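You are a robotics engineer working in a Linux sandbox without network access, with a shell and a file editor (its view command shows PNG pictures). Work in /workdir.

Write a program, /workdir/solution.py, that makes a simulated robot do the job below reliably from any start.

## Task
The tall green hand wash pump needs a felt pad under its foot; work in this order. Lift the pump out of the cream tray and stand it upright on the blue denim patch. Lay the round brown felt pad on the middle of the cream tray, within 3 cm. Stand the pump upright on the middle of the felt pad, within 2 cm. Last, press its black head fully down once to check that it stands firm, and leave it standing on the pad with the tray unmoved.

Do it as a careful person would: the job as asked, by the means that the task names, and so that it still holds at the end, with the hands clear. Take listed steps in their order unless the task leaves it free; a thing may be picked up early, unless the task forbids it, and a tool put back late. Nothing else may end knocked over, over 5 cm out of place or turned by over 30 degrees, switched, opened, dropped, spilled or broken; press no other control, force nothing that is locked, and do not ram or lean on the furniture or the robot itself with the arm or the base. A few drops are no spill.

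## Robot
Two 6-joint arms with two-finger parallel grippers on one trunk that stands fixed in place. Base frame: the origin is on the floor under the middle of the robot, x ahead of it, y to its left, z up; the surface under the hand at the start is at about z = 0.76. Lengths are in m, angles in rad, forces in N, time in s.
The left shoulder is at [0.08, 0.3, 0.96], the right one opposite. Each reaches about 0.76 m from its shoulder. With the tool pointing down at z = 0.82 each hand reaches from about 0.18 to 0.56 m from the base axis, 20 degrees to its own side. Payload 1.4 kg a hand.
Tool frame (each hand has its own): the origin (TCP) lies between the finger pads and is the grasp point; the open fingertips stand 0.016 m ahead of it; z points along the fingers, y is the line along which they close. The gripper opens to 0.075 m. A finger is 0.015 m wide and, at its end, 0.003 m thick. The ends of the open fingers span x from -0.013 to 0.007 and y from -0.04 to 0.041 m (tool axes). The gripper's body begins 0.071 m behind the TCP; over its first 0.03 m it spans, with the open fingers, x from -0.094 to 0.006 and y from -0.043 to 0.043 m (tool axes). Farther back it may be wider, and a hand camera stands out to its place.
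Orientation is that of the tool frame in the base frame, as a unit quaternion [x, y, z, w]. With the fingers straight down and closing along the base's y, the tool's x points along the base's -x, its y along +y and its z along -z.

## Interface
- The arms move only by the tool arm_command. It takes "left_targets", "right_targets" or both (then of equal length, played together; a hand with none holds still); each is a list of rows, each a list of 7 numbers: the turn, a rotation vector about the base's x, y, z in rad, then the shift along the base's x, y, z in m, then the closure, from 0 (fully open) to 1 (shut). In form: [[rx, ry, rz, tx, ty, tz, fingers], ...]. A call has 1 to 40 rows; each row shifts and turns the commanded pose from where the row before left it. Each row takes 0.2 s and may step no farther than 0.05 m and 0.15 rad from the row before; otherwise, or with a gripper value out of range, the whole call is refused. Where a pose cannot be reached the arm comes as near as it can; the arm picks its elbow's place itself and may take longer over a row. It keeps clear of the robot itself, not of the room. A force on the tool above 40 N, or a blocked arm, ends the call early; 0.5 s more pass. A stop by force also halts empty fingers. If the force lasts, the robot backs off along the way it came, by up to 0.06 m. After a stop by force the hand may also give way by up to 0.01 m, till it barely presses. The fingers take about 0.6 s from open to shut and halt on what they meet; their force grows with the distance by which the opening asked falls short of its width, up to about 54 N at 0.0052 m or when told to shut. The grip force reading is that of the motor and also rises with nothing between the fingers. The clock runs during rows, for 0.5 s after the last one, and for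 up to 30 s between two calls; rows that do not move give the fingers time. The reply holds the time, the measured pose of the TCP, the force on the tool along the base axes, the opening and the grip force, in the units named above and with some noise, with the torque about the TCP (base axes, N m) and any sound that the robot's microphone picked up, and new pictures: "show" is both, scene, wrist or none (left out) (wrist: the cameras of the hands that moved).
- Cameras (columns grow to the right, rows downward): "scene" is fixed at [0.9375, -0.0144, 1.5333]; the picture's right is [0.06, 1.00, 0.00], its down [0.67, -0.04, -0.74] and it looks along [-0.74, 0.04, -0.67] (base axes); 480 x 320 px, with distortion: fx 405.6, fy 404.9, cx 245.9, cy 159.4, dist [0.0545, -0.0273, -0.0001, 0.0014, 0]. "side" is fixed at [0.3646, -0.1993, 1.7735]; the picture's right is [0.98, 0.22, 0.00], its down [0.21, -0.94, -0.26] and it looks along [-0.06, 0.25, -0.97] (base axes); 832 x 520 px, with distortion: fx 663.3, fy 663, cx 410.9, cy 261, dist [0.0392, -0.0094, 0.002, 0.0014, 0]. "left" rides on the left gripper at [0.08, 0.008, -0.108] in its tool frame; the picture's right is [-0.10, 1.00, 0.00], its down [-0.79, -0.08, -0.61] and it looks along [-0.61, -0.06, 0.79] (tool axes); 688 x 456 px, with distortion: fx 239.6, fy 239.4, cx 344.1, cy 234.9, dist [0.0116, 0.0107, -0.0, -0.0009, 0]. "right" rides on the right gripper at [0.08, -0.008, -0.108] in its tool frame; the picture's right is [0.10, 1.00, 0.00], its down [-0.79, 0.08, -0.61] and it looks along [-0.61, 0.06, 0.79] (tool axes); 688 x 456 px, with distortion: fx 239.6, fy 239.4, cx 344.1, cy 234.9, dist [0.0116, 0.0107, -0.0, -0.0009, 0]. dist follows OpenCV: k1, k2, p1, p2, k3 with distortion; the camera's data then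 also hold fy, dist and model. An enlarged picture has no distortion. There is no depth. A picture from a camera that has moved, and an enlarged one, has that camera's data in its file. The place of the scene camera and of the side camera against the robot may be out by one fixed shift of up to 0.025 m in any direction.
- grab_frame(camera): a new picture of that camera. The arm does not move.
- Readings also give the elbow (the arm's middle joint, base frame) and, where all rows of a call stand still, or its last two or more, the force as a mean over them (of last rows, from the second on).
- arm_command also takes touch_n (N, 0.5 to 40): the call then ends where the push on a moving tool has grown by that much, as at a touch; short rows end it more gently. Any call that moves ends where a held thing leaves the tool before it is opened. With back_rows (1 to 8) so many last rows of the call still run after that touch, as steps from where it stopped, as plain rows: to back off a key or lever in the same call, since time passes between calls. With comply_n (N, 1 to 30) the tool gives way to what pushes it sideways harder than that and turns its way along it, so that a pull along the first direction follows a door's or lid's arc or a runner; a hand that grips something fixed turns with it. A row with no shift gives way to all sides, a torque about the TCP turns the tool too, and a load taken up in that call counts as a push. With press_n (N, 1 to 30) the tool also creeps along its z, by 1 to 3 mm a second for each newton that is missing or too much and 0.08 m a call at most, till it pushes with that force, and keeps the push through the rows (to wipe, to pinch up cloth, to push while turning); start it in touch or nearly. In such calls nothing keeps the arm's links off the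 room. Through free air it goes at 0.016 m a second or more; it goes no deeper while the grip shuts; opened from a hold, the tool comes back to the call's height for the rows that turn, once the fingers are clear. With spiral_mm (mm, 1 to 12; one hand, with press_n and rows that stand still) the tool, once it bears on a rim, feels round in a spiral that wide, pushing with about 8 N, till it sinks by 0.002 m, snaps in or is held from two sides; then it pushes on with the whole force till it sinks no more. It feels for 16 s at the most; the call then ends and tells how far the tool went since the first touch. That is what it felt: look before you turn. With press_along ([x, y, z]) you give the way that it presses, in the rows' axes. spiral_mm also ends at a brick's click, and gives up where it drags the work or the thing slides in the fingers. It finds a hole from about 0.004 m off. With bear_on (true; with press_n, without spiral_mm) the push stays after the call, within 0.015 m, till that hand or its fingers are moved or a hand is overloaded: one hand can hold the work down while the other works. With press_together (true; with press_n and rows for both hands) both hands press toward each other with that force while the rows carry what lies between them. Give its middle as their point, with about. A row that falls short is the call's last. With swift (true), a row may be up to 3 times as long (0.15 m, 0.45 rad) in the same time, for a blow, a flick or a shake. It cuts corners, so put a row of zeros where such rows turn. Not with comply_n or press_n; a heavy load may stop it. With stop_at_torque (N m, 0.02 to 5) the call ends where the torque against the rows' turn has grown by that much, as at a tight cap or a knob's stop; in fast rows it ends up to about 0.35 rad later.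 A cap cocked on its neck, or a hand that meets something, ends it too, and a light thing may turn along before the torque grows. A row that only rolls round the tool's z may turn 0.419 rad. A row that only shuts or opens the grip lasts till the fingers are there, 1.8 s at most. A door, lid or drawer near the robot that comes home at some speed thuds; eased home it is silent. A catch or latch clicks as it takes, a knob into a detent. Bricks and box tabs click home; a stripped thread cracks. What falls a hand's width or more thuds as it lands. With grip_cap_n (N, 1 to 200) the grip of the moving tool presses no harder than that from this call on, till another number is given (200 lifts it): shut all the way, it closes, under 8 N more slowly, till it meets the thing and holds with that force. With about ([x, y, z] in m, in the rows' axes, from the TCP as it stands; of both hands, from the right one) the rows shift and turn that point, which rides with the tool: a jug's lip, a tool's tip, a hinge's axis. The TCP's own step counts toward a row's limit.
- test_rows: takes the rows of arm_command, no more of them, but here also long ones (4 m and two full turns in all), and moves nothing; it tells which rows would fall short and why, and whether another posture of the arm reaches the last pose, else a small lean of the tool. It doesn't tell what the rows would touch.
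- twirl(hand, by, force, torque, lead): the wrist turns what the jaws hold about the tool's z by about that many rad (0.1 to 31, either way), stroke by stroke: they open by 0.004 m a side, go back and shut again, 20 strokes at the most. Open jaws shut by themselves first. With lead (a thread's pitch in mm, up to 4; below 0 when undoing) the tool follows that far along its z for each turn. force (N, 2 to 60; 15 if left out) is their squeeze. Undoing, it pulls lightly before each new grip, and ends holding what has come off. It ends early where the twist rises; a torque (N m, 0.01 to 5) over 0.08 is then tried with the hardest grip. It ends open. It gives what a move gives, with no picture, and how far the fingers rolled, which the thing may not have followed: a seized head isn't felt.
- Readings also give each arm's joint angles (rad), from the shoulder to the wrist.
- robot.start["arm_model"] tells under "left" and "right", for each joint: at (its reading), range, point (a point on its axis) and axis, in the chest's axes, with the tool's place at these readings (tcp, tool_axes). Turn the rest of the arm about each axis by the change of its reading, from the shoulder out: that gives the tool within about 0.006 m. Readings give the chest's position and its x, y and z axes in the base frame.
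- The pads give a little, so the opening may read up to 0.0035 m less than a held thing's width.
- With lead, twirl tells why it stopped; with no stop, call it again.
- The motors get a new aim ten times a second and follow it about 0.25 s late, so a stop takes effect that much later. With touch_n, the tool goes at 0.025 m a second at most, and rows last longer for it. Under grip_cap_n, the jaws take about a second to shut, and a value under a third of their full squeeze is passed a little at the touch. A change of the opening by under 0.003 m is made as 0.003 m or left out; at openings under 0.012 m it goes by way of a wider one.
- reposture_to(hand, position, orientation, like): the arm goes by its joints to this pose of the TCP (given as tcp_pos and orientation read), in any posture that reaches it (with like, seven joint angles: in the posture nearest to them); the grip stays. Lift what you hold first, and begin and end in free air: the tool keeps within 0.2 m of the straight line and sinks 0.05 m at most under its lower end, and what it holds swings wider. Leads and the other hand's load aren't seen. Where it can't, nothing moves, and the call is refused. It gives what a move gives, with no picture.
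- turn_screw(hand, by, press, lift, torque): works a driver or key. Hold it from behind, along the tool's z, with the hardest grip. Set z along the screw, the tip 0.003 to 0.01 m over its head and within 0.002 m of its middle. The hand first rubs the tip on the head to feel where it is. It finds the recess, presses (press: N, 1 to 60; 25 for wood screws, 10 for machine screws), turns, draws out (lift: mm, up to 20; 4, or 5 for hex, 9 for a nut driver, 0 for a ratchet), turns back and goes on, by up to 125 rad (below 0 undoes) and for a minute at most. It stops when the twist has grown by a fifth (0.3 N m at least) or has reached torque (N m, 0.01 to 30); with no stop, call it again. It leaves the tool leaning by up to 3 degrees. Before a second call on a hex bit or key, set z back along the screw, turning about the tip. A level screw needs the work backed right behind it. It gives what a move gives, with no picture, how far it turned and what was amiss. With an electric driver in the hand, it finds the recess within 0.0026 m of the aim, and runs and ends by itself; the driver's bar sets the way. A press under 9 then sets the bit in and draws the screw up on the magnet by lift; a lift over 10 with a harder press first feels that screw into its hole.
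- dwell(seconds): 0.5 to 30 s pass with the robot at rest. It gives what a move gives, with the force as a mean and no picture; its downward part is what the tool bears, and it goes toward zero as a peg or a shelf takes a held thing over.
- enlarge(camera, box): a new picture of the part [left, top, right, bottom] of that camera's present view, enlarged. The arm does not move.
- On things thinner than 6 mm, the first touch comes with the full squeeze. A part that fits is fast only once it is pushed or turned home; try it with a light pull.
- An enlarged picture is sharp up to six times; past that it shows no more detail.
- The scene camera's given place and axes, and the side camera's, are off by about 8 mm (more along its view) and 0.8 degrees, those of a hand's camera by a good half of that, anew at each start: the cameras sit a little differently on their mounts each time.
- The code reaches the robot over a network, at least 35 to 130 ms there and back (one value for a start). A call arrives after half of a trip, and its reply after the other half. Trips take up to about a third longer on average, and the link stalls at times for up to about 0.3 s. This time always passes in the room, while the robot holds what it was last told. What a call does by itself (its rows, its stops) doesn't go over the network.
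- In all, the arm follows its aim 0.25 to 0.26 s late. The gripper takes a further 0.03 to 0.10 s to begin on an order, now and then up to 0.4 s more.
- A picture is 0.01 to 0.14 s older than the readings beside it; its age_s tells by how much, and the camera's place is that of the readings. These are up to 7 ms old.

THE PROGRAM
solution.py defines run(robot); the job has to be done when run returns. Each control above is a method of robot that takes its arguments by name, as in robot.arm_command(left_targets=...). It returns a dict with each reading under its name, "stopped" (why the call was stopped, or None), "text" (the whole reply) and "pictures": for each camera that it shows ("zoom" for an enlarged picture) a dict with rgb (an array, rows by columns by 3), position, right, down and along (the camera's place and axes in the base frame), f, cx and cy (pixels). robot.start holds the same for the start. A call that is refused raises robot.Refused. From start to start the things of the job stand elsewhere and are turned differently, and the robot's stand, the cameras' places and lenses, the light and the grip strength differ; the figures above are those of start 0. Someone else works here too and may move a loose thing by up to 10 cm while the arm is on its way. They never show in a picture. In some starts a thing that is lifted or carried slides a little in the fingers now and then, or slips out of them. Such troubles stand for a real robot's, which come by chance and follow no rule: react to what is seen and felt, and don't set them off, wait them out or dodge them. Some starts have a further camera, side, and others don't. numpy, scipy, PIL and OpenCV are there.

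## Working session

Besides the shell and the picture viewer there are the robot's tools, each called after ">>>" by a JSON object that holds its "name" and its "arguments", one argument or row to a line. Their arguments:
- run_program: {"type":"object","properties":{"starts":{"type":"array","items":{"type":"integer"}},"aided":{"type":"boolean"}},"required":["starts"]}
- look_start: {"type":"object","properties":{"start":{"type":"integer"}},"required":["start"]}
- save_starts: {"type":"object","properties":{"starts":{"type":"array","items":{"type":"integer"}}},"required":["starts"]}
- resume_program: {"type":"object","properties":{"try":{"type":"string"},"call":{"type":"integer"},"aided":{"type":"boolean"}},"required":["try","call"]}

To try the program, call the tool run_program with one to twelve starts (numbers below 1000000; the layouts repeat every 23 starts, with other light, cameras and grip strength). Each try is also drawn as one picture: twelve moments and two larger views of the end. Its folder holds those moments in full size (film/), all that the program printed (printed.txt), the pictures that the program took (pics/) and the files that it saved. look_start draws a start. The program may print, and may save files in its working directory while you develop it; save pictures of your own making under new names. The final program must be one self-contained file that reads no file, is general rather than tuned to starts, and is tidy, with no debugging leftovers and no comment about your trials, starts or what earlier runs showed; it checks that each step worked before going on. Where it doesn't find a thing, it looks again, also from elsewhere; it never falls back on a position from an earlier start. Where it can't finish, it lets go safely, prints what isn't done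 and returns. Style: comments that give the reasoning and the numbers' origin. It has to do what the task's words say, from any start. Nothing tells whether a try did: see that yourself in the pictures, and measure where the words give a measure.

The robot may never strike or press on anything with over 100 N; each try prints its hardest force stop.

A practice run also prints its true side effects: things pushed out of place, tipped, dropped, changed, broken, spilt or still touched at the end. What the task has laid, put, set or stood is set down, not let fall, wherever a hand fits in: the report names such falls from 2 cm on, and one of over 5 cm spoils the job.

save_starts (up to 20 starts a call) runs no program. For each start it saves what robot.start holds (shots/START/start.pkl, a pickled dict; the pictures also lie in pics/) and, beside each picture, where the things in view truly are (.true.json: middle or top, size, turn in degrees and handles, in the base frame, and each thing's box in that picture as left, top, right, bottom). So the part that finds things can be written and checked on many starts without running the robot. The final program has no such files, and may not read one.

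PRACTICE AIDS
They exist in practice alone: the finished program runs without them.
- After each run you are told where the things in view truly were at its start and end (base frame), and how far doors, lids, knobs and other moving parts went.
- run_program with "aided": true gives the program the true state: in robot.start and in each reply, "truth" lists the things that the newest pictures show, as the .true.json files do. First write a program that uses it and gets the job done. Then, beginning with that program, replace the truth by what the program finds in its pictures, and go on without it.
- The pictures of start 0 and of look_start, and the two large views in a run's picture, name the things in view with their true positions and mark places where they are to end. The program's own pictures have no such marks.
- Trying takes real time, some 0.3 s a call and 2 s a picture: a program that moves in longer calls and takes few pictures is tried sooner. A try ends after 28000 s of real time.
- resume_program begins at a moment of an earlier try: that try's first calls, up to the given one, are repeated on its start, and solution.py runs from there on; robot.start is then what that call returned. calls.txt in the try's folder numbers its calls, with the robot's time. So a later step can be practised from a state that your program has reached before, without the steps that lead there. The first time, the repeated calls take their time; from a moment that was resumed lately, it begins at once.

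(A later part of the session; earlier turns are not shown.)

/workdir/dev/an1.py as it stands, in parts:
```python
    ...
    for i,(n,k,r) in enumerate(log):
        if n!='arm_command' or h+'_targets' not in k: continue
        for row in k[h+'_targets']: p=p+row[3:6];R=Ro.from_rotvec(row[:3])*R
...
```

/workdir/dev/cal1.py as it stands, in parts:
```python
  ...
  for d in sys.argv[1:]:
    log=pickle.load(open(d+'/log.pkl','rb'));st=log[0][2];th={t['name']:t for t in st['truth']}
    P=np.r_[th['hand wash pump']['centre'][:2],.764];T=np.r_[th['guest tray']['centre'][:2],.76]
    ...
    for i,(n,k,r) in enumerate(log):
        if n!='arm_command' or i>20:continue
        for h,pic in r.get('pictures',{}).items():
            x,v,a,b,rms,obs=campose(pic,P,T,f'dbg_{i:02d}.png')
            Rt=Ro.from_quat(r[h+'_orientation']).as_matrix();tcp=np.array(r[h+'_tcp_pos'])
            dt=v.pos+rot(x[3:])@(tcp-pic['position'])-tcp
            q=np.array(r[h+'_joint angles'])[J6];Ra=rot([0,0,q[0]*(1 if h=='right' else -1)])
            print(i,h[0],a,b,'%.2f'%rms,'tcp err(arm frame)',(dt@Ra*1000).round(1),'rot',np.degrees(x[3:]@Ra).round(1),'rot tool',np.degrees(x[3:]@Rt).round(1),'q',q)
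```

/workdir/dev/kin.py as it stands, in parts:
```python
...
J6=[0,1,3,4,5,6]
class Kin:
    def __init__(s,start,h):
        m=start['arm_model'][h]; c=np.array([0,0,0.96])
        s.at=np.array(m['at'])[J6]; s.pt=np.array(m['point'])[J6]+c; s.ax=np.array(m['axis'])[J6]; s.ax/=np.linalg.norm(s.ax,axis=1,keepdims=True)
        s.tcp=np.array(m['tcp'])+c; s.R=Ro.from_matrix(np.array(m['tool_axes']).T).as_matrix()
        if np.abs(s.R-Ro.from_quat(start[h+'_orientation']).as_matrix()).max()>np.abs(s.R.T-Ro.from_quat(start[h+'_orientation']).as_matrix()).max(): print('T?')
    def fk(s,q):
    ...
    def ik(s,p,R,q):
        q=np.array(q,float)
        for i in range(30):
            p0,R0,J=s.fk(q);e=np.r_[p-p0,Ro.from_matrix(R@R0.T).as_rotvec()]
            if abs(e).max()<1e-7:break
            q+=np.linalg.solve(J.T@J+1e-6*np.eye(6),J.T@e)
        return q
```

View /workdir/dev/m.png

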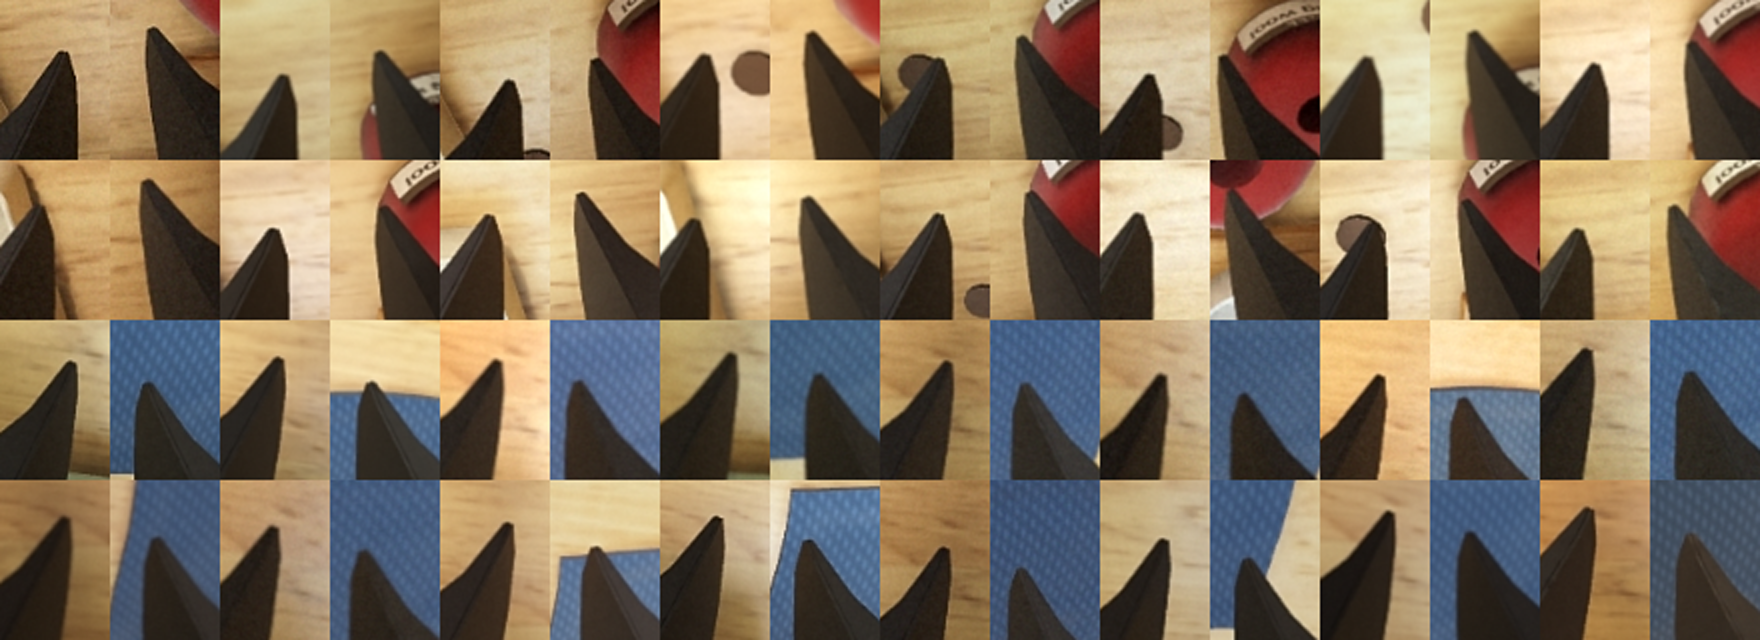

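```bash
cd /workdir/dev; cat > an2.py <<'E'
import pickle,sys
from kin import *
import matplotlib; matplotlib.use('Agg'); import matplotlib.pyplot as plt
fig,ax=plt.subplots(2,3,figsize=(15,8))
for ci,d in enumerate(sys.argv[1:]):
  log=pickle.load(open(d+'/log.pkl','rb'));st=log[0][2]
  for h in('right','left'):
    K=Kin(st,h);p=np.array(st[h+'_tcp_pos']);R=Ro.from_quat(st[h+'_orientation'])
    for i,(n,k,r) in enumerate(log):
        if n!='arm_command' or h+'_targets' not in k: continue
        for row in k[h+'_targets']:
            if any(row[:6]): pp,Rp=p,R
            p=p+row[3:6];R=Ro.from_rotvec(row[:3])*R
        q=np.array(r[h+'_joint angles'])[J6];q=K.ik(np.array(r[h+'_tcp_pos']),Ro.from_quat(r[h+'_orientation']).as_matrix(),q)
        qc=K.ik(p,R.as_matrix(),q);qp=K.ik(pp,Rp.as_matrix(),q)
        for j in range(6): ax.flat[j].plot(np.clip((qc-qp)[j]*1000,-150,150),np.clip((qc-q)[j]*1000,-40,40),'o' if h=='left' else 'x',color='C%d'%ci)
for a in ax.flat:a.grid()
plt.tight_layout();plt.savefig('m.png',dpi=80)
E
python3 an2.py ../runs/004_start{0,1,8,13,17,22}
```

```text
Traceback (most recent call last):
  File "/workdir/dev/an2.py", line 3, in <module>
    import matplotlib; matplotlib.use('Agg'); import matplotlib.pyplot as plt
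    ^^^^^^^^^^^^^^^^^
ModuleNotFoundError: No module named 'matplotlib'
```

View /workdir/dev/m.png

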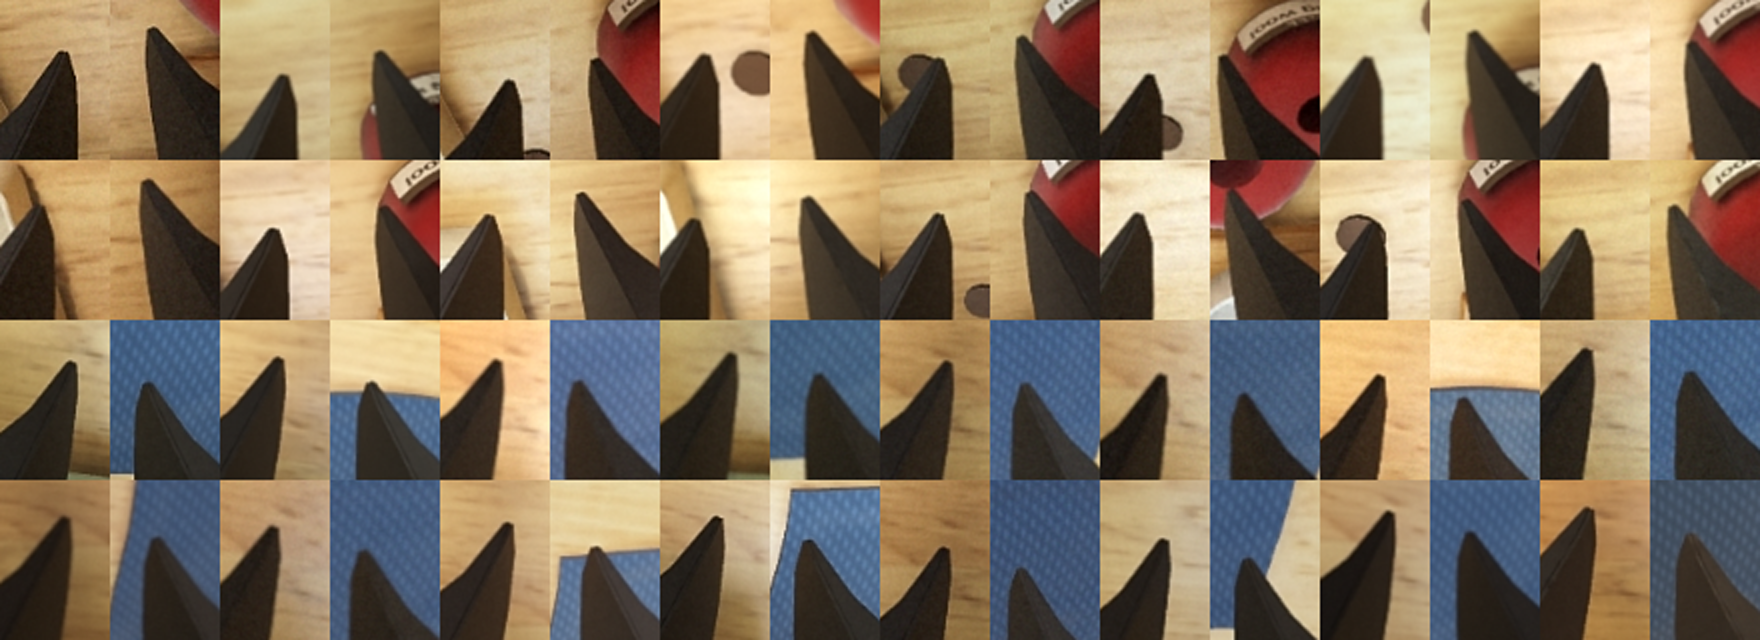

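```bash
cd /workdir; ls; ls dev runs; cat dev/base.py; cat dev/kin.py
```

```text
dev
pics
runs
shots
solution.py
start0
dev:
an1.py
an2.py
base.py
cal1.py
calib0.py
dbg_02.png
dbg_04.png
dbg_05.png
dbg_06.png
dbg_07.png
dbg_12.png
dbg_13.png
dbg_14.png
ex1.py
ex2.py
feat.py
kin.py
m.png
m_left.png
m_scene.png
m_side.png
mont.py
mp.py
summ.py
tips.py
vis0.py

runs:
003_start0
004_start0
004_start1
004_start13
004_start17
004_start22
004_start8
import pickle, numpy as np
from scipy.spatial.transform import Rotation as Ro
np.set_printoptions(precision=4,suppress=True,linewidth=200)
AX={'left':np.array([0.06,0.3]),'right':np.array([0.06,-0.3])}
def ori(az,tilt):
    return Ro.from_euler('z',az)*Ro.from_euler('y',-tilt)*Ro.from_quat([0,1,0,0])
def azim(h,p): d=np.asarray(p[:2])-AX[h]; return np.arctan2(d[1],d[0])
class B:
    def __init__(s,robot):
        s.r=robot; s.log=[('start',{},robot.start)]; s.last=robot.start; s.g={'left':0.,'right':0.}
    def call(s,name,**k):
        r=getattr(s.r,name)(**k); s.log.append((name,k,r))
        if 'left_tcp_pos' in r: s.last=r
        return r
    def pose(s,h): return np.array(s.last[h+'_tcp_pos']),Ro.from_quat(s.last[h+'_orientation'])
    def rel(s,h,d,w=(0,0,0),g=None,step=0.03,hold=1,**k):
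        if g is not None: s.g[h]=g
        d=np.array(d,float);w=np.array(w,float)
        n=int(max(1,np.ceil(np.linalg.norm(d)/step),np.ceil(np.linalg.norm(w)/0.12)))
        rows=[[*map(float,w/n),*map(float,d/n),s.g[h]]]*n+[[0,0,0,0,0,0,s.g[h]]]*hold
        r=s.call('arm_command',**{h+'_targets':rows},**k)
        print(len(s.log)-1,h,'d',d,'->',np.array(r[h+'_tcp_pos']),'F',r[h+'_contact_force'],'T',r[h+'_torque'],'w',r[h+'_width'],r[h+'_grip_force'],'t',r['time'],r['stopped'])
        return r
    def go(s,h,p,R,**k):
        p0,R0=s.pose(h)
        r=s.rel(h,np.array(p)-p0,(R*R0.inv()).as_rotvec(),**k)
        p1,R1=s.pose(h); print('    err',(p1-p)*1000,np.degrees((R1*R.inv()).as_rotvec()))
        return r
    def save(s): pickle.dump(s.log,open('log.pkl','wb'))
import numpy as np
from scipy.spatial.transform import Rotation as Ro
np.set_printoptions(precision=2,suppress=True,linewidth=200)
J6=[0,1,3,4,5,6]
class Kin:
    def __init__(s,start,h):
        m=start['arm_model'][h]; c=np.array([0,0,0.96])
        s.at=np.array(m['at'])[J6]; s.pt=np.array(m['point'])[J6]+c; s.ax=np.array(m['axis'])[J6]; s.ax/=np.linalg.norm(s.ax,axis=1,keepdims=True)
        s.tcp=np.array(m['tcp'])+c; s.R=Ro.from_matrix(np.array(m['tool_axes']).T).as_matrix()
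        if np.abs(s.R-Ro.from_quat(start[h+'_orientation']).as_matrix()).max()>np.abs(s.R.T-Ro.from_quat(start[h+'_orientation']).as_matrix()).max(): print('T?')
    def fk(s,q):
        R=np.eye(3);t=np.zeros(3);A=[];P=[]
        for i in range(6):
            A.append(R@s.ax[i]);P.append(R@s.pt[i]+t)
            Ri=Ro.from_rotvec(s.ax[i]*(q[i]-s.at[i])).as_matrix()
            t=t+R@(s.pt[i]-Ri@s.pt[i]);R=R@Ri
        p=R@s.tcp+t;A=np.array(A);P=np.array(P)
        return p,R@s.R,np.r_[np.cross(A,p-P).T,A.T]
    def ik(s,p,R,q):
        q=np.array(q,float)
        for i in range(30):
            p0,R0,J=s.fk(q);e=np.r_[p-p0,Ro.from_matrix(R@R0.T).as_rotvec()]
            if abs(e).max()<1e-7:break
            q+=np.linalg.solve(J.T@J+1e-6*np.eye(6),J.T@e)
        return q
```

```bash
cd /workdir; cat dev/vis0.py; cat dev/cal1.py; cat dev/ex2.py; cat dev/mp.py; cat dev/an1.py
```

```text
import numpy as np, cv2
from scipy.spatial.transform import Rotation as Ro
from scipy import ndimage as ndi
UP=np.array([0,0,1.])
def unit(v): v=np.asarray(v,float); return v/np.linalg.norm(v,axis=-1,keepdims=True)
def rot(w): return cv2.Rodrigues(np.asarray(w,float))[0]
class View:
    def __init__(s,pic):
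        s.rgb=np.asarray(pic['rgb']).astype(np.float32); s.h,s.w=s.rgb.shape[:2]
        s.pos=np.array(pic['position'],float)
        u,_,vt=np.linalg.svd(np.c_[pic['right'],pic['down'],pic['along']]); s.R=u@vt
        s.K=np.array([[pic['f'],0,pic['cx']],[0,pic.get('fy',pic['f']),pic['cy']],[0,0,1.]]); s.dist=np.array(pic.get('dist',np.zeros(5)),float)
        lg=np.log(cv2.GaussianBlur(s.rgb,(0,0),0.7)+12)
        s.log=lg; s.green=lg[...,1]-lg[...,0]; s.yellow=lg[...,1]-lg[...,2]; s.light=lg.mean(2)
    def project(s,X):
        Y=(np.asarray(X)-s.pos)@s.R; z=np.maximum(Y[...,2],1e-3)
        x,y=Y[...,0]/z,Y[...,1]/z; r2=np.minimum(x*x+y*y,4); k1,k2,p1,p2,k3=s.dist
        g=1+r2*(k1+r2*(k2+r2*k3))
        return np.stack([(x*g+2*p1*x*y+p2*(r2+2*x*x))*s.K[0,0]+s.K[0,2],(y*g+2*p2*x*y+p1*(r2+2*y*y))*s.K[1,1]+s.K[1,2]],-1)
    def ray(s,u):
        x=cv2.undistortPoints(np.asarray(u,float).reshape(-1,1,2),s.K,s.dist).reshape(-1,2)
        return unit(np.c_[x,np.ones(len(x))]@s.R.T).reshape(np.shape(u)[:-1]+(3,))
    def on_plane(s,u,z):
        d=s.ray(u); return s.pos+d*((z-s.pos[2])/np.minimum(d[...,2:],-1e-6))
    def inside(s,u,m=2): return (u[...,0]>m)&(u[...,1]>m)&(u[...,0]<s.w-1-m)&(u[...,1]<s.h-1-m)
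    def sample(s,im,u):
        u=np.asarray(u,np.float32); f=u.reshape(-1,2); n=len(f); pad=(-n)%1024
        f=np.vstack([f,np.zeros((pad,2),np.float32)]).reshape(-1,1024,2)
        o=cv2.remap(im,f,None,cv2.INTER_LINEAR,borderMode=cv2.BORDER_REPLICATE)
        return o.reshape((-1,)+im.shape[2:])[:n].reshape(u.shape[:-1]+im.shape[2:])
PUMP=dict(r=0.0235,sh=0.126,neck=0.139,rn=0.013,ch=0.0)
def pump_outline(foot,axis,eye,g=PUMP):
    """points and inner points"""
    e=eye-foot; he=e@axis; d=e-he*axis; D=np.linalg.norm(d); a=d/D; b=np.cross(axis,a)
    r=g['r']; ph=np.arccos(min(r/D,1))
    def P(h,r,p): h,r,p=np.broadcast_arrays(h,r,p); return foot+h[:,None]*axis+r[:,None]*(np.cos(p)[:,None]*a+np.sin(p)[:,None]*b)
    X=[];T=[];kind=[]
    hs=np.linspace(0.006,g['sh']-0.005,24)
    sl=(g['rn']-r)/(g['neck']-g['sh']); t=np.linspace(.25,.8,4)
    pc=np.arccos(np.clip((r+sl*(he-g['sh']))/D,-1,1))
    for sg in(1,-1):
        X.append(P(hs,r,sg*ph));T.append(P(hs+sg*1e-3,r,sg*ph))
        X.append(P(g['sh']+t*(g['neck']-g['sh']),r+t*(g['rn']-r),sg*pc));t2=t+sg*.05;T.append(P(g['sh']+t2*(g['neck']-g['sh']),r+t2*(g['rn']-r),sg*pc))
        kind+=[0]*24+[1]*4
    p=np.linspace(-1.1,1.1,12);X.append(P(g['ch'],r,p));T.append(P(g['ch'],r,p+.02));kind+=[2]*12
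    p=np.linspace(-.9,.9,6);X.append(P(g['neck'],g['rn'],p));T.append(P(g['neck'],g['rn'],p-.02));kind+=[3]*6
    return np.vstack(X),np.vstack(T),np.array(kind)
TRAY=dict(L=0.24,W=0.14,H=0.035,wall=0.003,rc=0.014)
def tray_outline(c,R,eye,g=TRAY):
    X=[];T=[];K=[]
    e=(eye-c)@R
    for k in range(4):
        n=np.array([np.cos(k*np.pi/2),np.sin(k*np.pi/2),0]);t=np.cross(UP,n)
        a,b=(g['L']/2,g['W']/2) if k%2==0 else (g['W']/2,g['L']/2)
        near=e@n>a
        s=np.linspace(-b+g['rc'],b-g['rc'],14 if k%2==0 else 26)[:,None]
        p=n*(a-(0 if near else g['wall']))+s*t+UP*g['H']
        X.append(p);T.append(p+t*1e-3*(1 if near else -1));K+=[k]*len(s)
    return c+np.vstack(X)@R.T,c+np.vstack(T)@R.T,np.array(K)
def normals(v,X,T):
    u=v.project(X);t=unit(v.project(T)-u+1e-12);return u,np.stack([-t[...,1],t[...,0]],-1),t
def profiles(v,u,n,t,L):
    s=np.arange(-L-3,L+3.01,0.5)
    pts=u[:,None,None]+s[None,:,None,None]*n[:,None,None]+np.array([-1.5,0,1.5])[None,None,:,None]*t[:,None,None]
    return s,v.sample(v.log,pts).mean(2)
def pick(s,score,L):
    sc=score*np.exp(-0.5*(s/(L*0.8))**2)*(abs(s)<=L)
    pk=np.zeros_like(sc,bool);pk[:,1:-1]=(score[:,1:-1]>=score[:,:-2])&(score[:,1:-1]>score[:,2:])
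    k=np.clip((sc*pk).argmax(1),1,len(s)-2);i=np.arange(len(k))
    a,b,c=score[i,k-1],score[i,k],score[i,k+1]
    return s[k]+0.25*(a-c)/np.minimum(a-2*b+c,-1e-9),b*pk[i,k]*(abs(s[k])<=L)
def step(P,k): return np.roll(P,-k,1)-np.roll(P,k,1)
def pump_edges(v,u,n,t,kind,L):
    s,P=profiles(v,u,n,t,L)   # n points outward
    g=P[...,1]-P[...,0]
    E=np.exp(P); grad=np.linalg.norm(step(E,1),axis=2)/np.maximum(np.linalg.norm(E,axis=2),1)
    grad=np.linalg.norm(step(E,1),axis=2)
    dg=-step(g,5)
    w=np.clip((dg-0.03)/0.12,0,1)*(np.roll(g,6,1)>0.04)
    o,st=pick(s,grad*w,L)
    return o,np.clip(st/6,0,1)*(st>1.5)
def tray_edges(v,u,n,t,kind,L):
    s,P=profiles(v,u,n,t,L)
    g=P[...,1]-P[...,0]; l=P.mean(2)
    sc=np.maximum(step(l,1),0)*(np.roll(l,4,1)>np.log(60))*(np.roll(g,4,1)<0.1)*(np.roll(g,-4,1)<0.1)
    o,st=pick(s,sc,L)
    return o,np.clip(st/0.05,0,1)*(st>0.012)
import pickle,sys,glob
from vis0 import *
from kin import *
from scipy.optimize import least_squares
def campose(pic,P,T,dbg=None,usetray=True):
    v=View(pic);p0,R0=v.pos.copy(),v.R.copy()
    def setx(x): v.pos=p0+x[:3];v.R=rot(x[3:])@R0
    Rt=rot([0,0,np.pi/2])
    x=np.zeros(6)
    # blob init
    m=((v.green>0.13)&(v.yellow>0.08)&(v.green<0.5)).astype(np.uint8);m=cv2.morphologyEx(m,cv2.MORPH_OPEN,np.ones((5,5),np.uint8))
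    n,lab,st,ce=cv2.connectedComponentsWithStats(m);c=v.project(P+UP*.065)
    k=1+np.argmin(np.linalg.norm(ce[1:]-c,axis=1)+1000*(st[1:,4]<200))
    x[3:]=np.cross(v.ray(ce[k]),v.ray(c))
    sig=np.r_[[.02]*3,[.08]*3]
    for it,L in enumerate([12,10,8,6,6,14,12,9,6,4,3,2,2,2]):
        setx(x);obs=[]
        for name,f,ed in [('p',lambda:pump_outline(P,UP,v.pos),pump_edges),('t',lambda:tray_outline(T,Rt,v.pos),tray_edges)][:2 if it>=5 and usetray else 1]:
            X,Tg,kind=f();u,n,t=normals(v,X,Tg);l=L if name=='t' or it<5 else 3
            o,w=ed(v,u,n,t,kind,l);w=w*v.inside(u,4);obs.append((f,u+o[:,None]*n,n,w,kind))
        def res(x):
            setx(x);return np.concatenate([((v.project(f()[0])-u)*n).sum(1)*np.sqrt(w) for f,u,n,w,k in obs]+[x/sig*.4])
        x=least_squares(res,x,loss='cauchy',f_scale=max(.4,L/5),x_scale=sig,max_nfev=6).x
    r=res(x)[:-6];w=np.concatenate([o[3] for o in obs]);good=(abs(r)<.8)&(w>0)
    if dbg is not None:
        im=cv2.resize(pic['rgb'][...,::-1].copy(),None,fx=2,fy=2)
        for f,u,n,w,k in obs:
            for a,b,ww in zip(v.project(f()[0]),u,w):
                cv2.circle(im,tuple(np.clip((a+.25)*2,-99,9999).round().astype(int)),1,(255,0,0),-1)
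                if ww>0: cv2.circle(im,tuple(((b+.25)*2).round().astype(int)),2,(0,0,255),1)
        cv2.imwrite(dbg,im[:640,380:1000])
    return x,v,good[:74].sum(),good[74:].sum(),np.sqrt((r[good]**2).mean()),obs
if __name__=='__main__':
  out=[]
  for d in sys.argv[1:]:
    log=pickle.load(open(d+'/log.pkl','rb'));st=log[0][2];th={t['name']:t for t in st['truth']}
    P=np.r_[th['hand wash pump']['centre'][:2],.764];T=np.r_[th['guest tray']['centre'][:2],.76]
    print(d)
    for i,(n,k,r) in enumerate(log):
        if n!='arm_command' or i>20:continue
        for h,pic in r.get('pictures',{}).items():
            x,v,a,b,rms,obs=campose(pic,P,T,f'dbg_{i:02d}.png')
            Rt=Ro.from_quat(r[h+'_orientation']).as_matrix();tcp=np.array(r[h+'_tcp_pos'])
            dt=v.pos+rot(x[3:])@(tcp-pic['position'])-tcp
            q=np.array(r[h+'_joint angles'])[J6];Ra=rot([0,0,q[0]*(1 if h=='right' else -1)])
            print(i,h[0],a,b,'%.2f'%rms,'tcp err(arm frame)',(dt@Ra*1000).round(1),'rot',np.degrees(x[3:]@Ra).round(1),'rot tool',np.degrees(x[3:]@Rt).round(1),'q',q)
def run(robot):
    b=B(robot)
    try:
        th={t['name']:t for t in robot.start['truth']}
        P=np.array(th['guest tray']['centre']);P[2]=0.764; D=np.array(th['denim patch']['centre']); pad=np.array(th['felt pad']['centre'])
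        def zoom(cam,X,half):
            c=b.call('grab_frame',camera=cam)['pictures'][cam]
            Y=np.array([c['right'],c['down'],c['along']])@(X-c['position']);u=Y[:2]/Y[2]*c['f']+[c['cx'],c['cy']]
            H,W=c['rgb'].shape[:2]
            b.call('enlarge',camera=cam,box=[int(max(0,u[0]-half*1.5)),int(max(0,u[1]-half)),int(min(W,u[0]+half*1.5)),int(min(H,u[1]+half))])
        for h,s in(('right',-1),('left',1)):
            b.rel(h,[-0.03,0,0.1])
            b.go(h,[0.36,s*0.2,1.02],ori(-s*0.35,0),show='wrist')
        h='right'
        az=azim(h,P); u=np.array([np.cos(az),np.sin(az),0]);Z=np.array([0,0,1.])
        b.go(h,P-0.14*u+Z*0.24,ori(az,np.radians(10)),show='wrist')
        b.go(h,P-0.14*u+Z*0.18,ori(az,np.radians(35)),show='wrist')
        b.go(h,P-0.12*u+Z*0.14,ori(az,np.radians(60)),show='wrist')
        zoom(h,P+Z*0.15,50); zoom(h,P+Z*0.02,50)
        b.go(h,P-0.06*u+Z*0.115,ori(az,np.radians(60)),show='wrist')
        h='left'
        az2=azim(h,P); u2=np.array([np.cos(az2),np.sin(az2),0])
        b.go(h,P-0.14*u2+Z*0.22,ori(az2,np.radians(10)),show='wrist')
        b.go(h,P-0.14*u2+Z*0.14,ori(az2-0.3,np.radians(40)),show='wrist')
        zoom(h,P-0.08*u+Z*0.13,70)
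        zoom('side',P-0.08*u+Z*0.13,70)
        b.go(h,[0.36,0.25,1.0],ori(0,0))
        h='right'
        b.go(h,P-0.14*u+Z*0.14,ori(az,np.radians(60)))
        az=azim(h,D); u=np.array([np.cos(az),np.sin(az),0])
        b.go(h,D-0.08*u+Z*0.16,ori(az,np.radians(60)),show='wrist')
        b.go(h,D+Z*0.13,ori(az,np.radians(60)),show='wrist')
        h='left'
        az=azim(h,pad); u=np.array([np.cos(az),np.sin(az),0])
        b.go(h,pad+Z*0.12,ori(az,np.radians(20)),g=0.4,show='wrist')
        b.go(h,pad+Z*0.07,ori(az,np.radians(20)),show='wrist')
    finally: b.save()
import sys,cv2,numpy as np,os
# montage: cols scale files...
cols=int(sys.argv[1]); sc=float(sys.argv[2]); ims=[]
for f in sys.argv[3:]:
    im=cv2.imread(f); im=cv2.resize(im,None,fx=sc,fy=sc,interpolation=cv2.INTER_AREA if sc<1 else cv2.INTER_CUBIC)
    cv2.putText(im,os.path.basename(f)[:-4],(5,16),0,0.5,(0,255,255),1); ims.append(im)
H=max(i.shape[0] for i in ims);W=max(i.shape[1] for i in ims)
rows=(len(ims)+cols-1)//cols
M=np.zeros((rows*H,cols*W,3),np.uint8)
for k,i in enumerate(ims): M[k//cols*H:k//cols*H+i.shape[0],k%cols*W:k%cols*W+i.shape[1]]=i
cv2.imwrite('/workdir/dev/m.png',M);print(M.shape)
import pickle,sys
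from kin import *
log=pickle.load(open(sys.argv[1]+'/log.pkl','rb'));st=log[0][2]
for h,y in(('right',-.3),('left',.3)):
    K=Kin(st,h);p=np.array(st[h+'_tcp_pos']);R=Ro.from_quat(st[h+'_orientation'])
    for i,(n,k,r) in enumerate(log):
        if n!='arm_command' or h+'_targets' not in k: continue
        for row in k[h+'_targets']: p=p+row[3:6];R=Ro.from_rotvec(row[:3])*R
        q=np.array(r[h+'_joint angles'])[J6];pm=np.array(r[h+'_tcp_pos']);Rm=Ro.from_quat(r[h+'_orientation']).as_matrix()
        qc=K.ik(p,R.as_matrix(),q);pf,Rf,J=K.fk(q)
        tau=J.T@np.r_[r[h+'_contact_force'],r[h+'_torque']]
        print(i,h[0],'cmd-meas',(p-pm)*1000,'dq mrad',((qc-q)*1000).round(0),'q',(q*1000).round(0),'tau',tau,'fk',((pf-pm)*1000).round(1))
        if r['stopped']: break
```

View /workdir/start0/pics/000_scene.png

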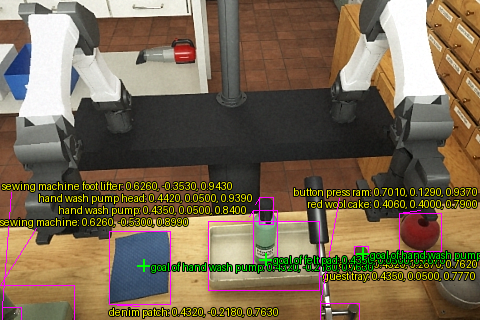

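```bash
cd /workdir; ls runs/004_start0 runs/004_start0/pics; python3 dev/mp.py 3 0.8 runs/004_start0/pics/*{left,right}.png; cat shots/0/pics/000_side.true.json | head -c 3000
```

```text
runs/004_start0:
calls.txt
film
film.png
log.pkl
pics
printed.txt
solution.py

runs/004_start0/pics:
000_left.json
000_left.png
000_right.json
000_right.png
000_scene.json
000_scene.png
000_side.json
000_side.png
002_right.json
002_right.png
004_left.json
004_left.png
006_right.json
006_right.png
007_right.json
007_right.png
008_right.json
008_right.png
010_right.json
010_right.png
011_zoom.json
011_zoom.png
012_right.json
012_right.png
013_zoom.json
013_zoom.png
014_right.json
014_right.png
015_left.json
015_left.png
016_left.json
016_left.png
018_left.json
018_left.png
019_zoom.json
019_zoom.png
020_side.json
020_side.png
021_zoom.json
021_zoom.png
024_right.json
024_right.png
026_right.json
026_right.png
027_left.json
027_left.png
028_left.json
028_left.png
(2190, 1650, 3)
{"time_s": 0.0, "things": [{"name": "hand wash pump", "centre": [0.435, 0.05, 0.84], "size": [0.047, 0.047, 0.152], "yaw": 90.0, "tilt": 0, "foot_top_z": [0.764, 0.916], "box": [473, 244, 515, 295]}, {"name": "denim patch", "centre": [0.432, -0.218, 0.763], "corners": [[0.348, -0.168, 0.763], [0.362, -0.285, 0.763], [0.519, -0.27, 0.763], [0.505, -0.153, 0.765]], "top_z": 0.765, "own_corners": [[0.519, -0.27, 0.763], [0.505, -0.153, 0.765], [0.348, -0.168, 0.763], [0.362, -0.285, 0.763]], "lies_open": 1.0, "box": [394, 405, 508, 502]}, {"name": "felt pad", "centre": [0.432, 0.267, 0.762], "size": [0.028, 0.028, 0.004], "yaw": -151.0, "tilt": 0, "foot_top_z": [0.76, 0.764], "box": [504, 148, 521, 165]}, {"name": "guest tray", "centre": [0.435, 0.05, 0.777], "size": [0.24, 0.14, 0.035], "yaw": 90.0, "tilt": 0, "foot_top_z":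 [0.76, 0.795], "box": [430, 196, 548, 364]}, {"name": "hand wash pump head", "centre": [0.442, 0.05, 0.939], "handles": [[0.435, 0.05, 0.946]], "moves": "slides", "axis": [0.0, 0.0, -1.0], "now": -0.0, "shut_open": [0.0, 0.013], "box": [492, 240, 537, 262]}, {"name": "red wool cake", "centre": [0.406, 0.4, 0.79], "size": [0.078, 0.078, 0.06], "yaw": -90.0, "tilt": 0, "foot_top_z": [0.76, 0.82], "box": [490, 52, 521, 101]}, {"name": "sewing machine sew key", "centre": [0.586, -0.398, 0.925], "handles": [[0.584, -0.398, 0.925]], "moves": "slides", "axis": [1.0, 0.0, 0.0], "now": -0.0, "shut_open": [0.0, 0.002]}, {"name": "sewing machine foot lifter", "centre": [0.626, -0.353, 0.943], "handles": [[0.626, -0.347, 0.948]], "moves": "turns", "axis": [1.0, 0.0, 0.0], "pivot": [0.626, -0.368, 0.93], "now": 40.0, "shut_open": [0.0, 40.0]}, {"name": "wool winder crank", "centre": [0.479, 0.56, 0.829], "handles": [[0.47, 0.56, 0.832]], "moves": "turns", "axis": [1.0, 0.0, 0.0], "pivot": [0.496, 0.56, 0.808], "now": 0.0, "shut_open": [0.0, 180.0]}, {"name": "wool winder spindle", "centre": [0.536, 0.56, 0.873], "moves": "turns", "axis": [0.0, 0.0, 1.0], "pivot": [0.536, 0.56, 0.84], "now": 0.0, "shut_open": [0.0, 90.0], "box": [598, -3, 641, 7]}, {"name": "white bobbin", "centre": [0.686, -0.22, 0.766], "size": [0.021, 0.021, 0.012], "yaw": 90.0, "tilt": 0, "foot_top_z": [0.76, 0.772], "box": [615, 489, 633, 506]}, {"name": "blue thread spool", "centre": [0.666, -0.14, 0.781], "size": [0.032, 0.032, 0.042], "yaw": 90.0, "tilt": 0, "foot_top_z": [0.76, 0.802], "box": [606, 426, 636, 450]}, {"name": "sewing machine", "centre": [0.626, -0.53, 0.899], "size": [0.4, 0.19, 0.279], "yaw": -90.0, "tilt": 0, "foot_top_z": [0.76, 1.039]}, {"name": "button press ram", "centre": [0.701, 0.129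, 0.937], "moves": "slides", "axis": [0.0, 0.0, -1.0], "now": 0.0, "shut_open": [0.0, 0.076], "box": [681, 206, 761, 263]}, {"name": "brass thimble", "centre": [0.626, -0.06, 0.771], "size": [0.019, 0.019, 0.022], "yaw": 90.0, "tilt": 0, "foot_top_z": [0.76, 0.781], "box": [592, 372, 606, 384]}, {"name": "bare steel bobbin", "centre": [0.736, -0.26, 0.766], "size":
```

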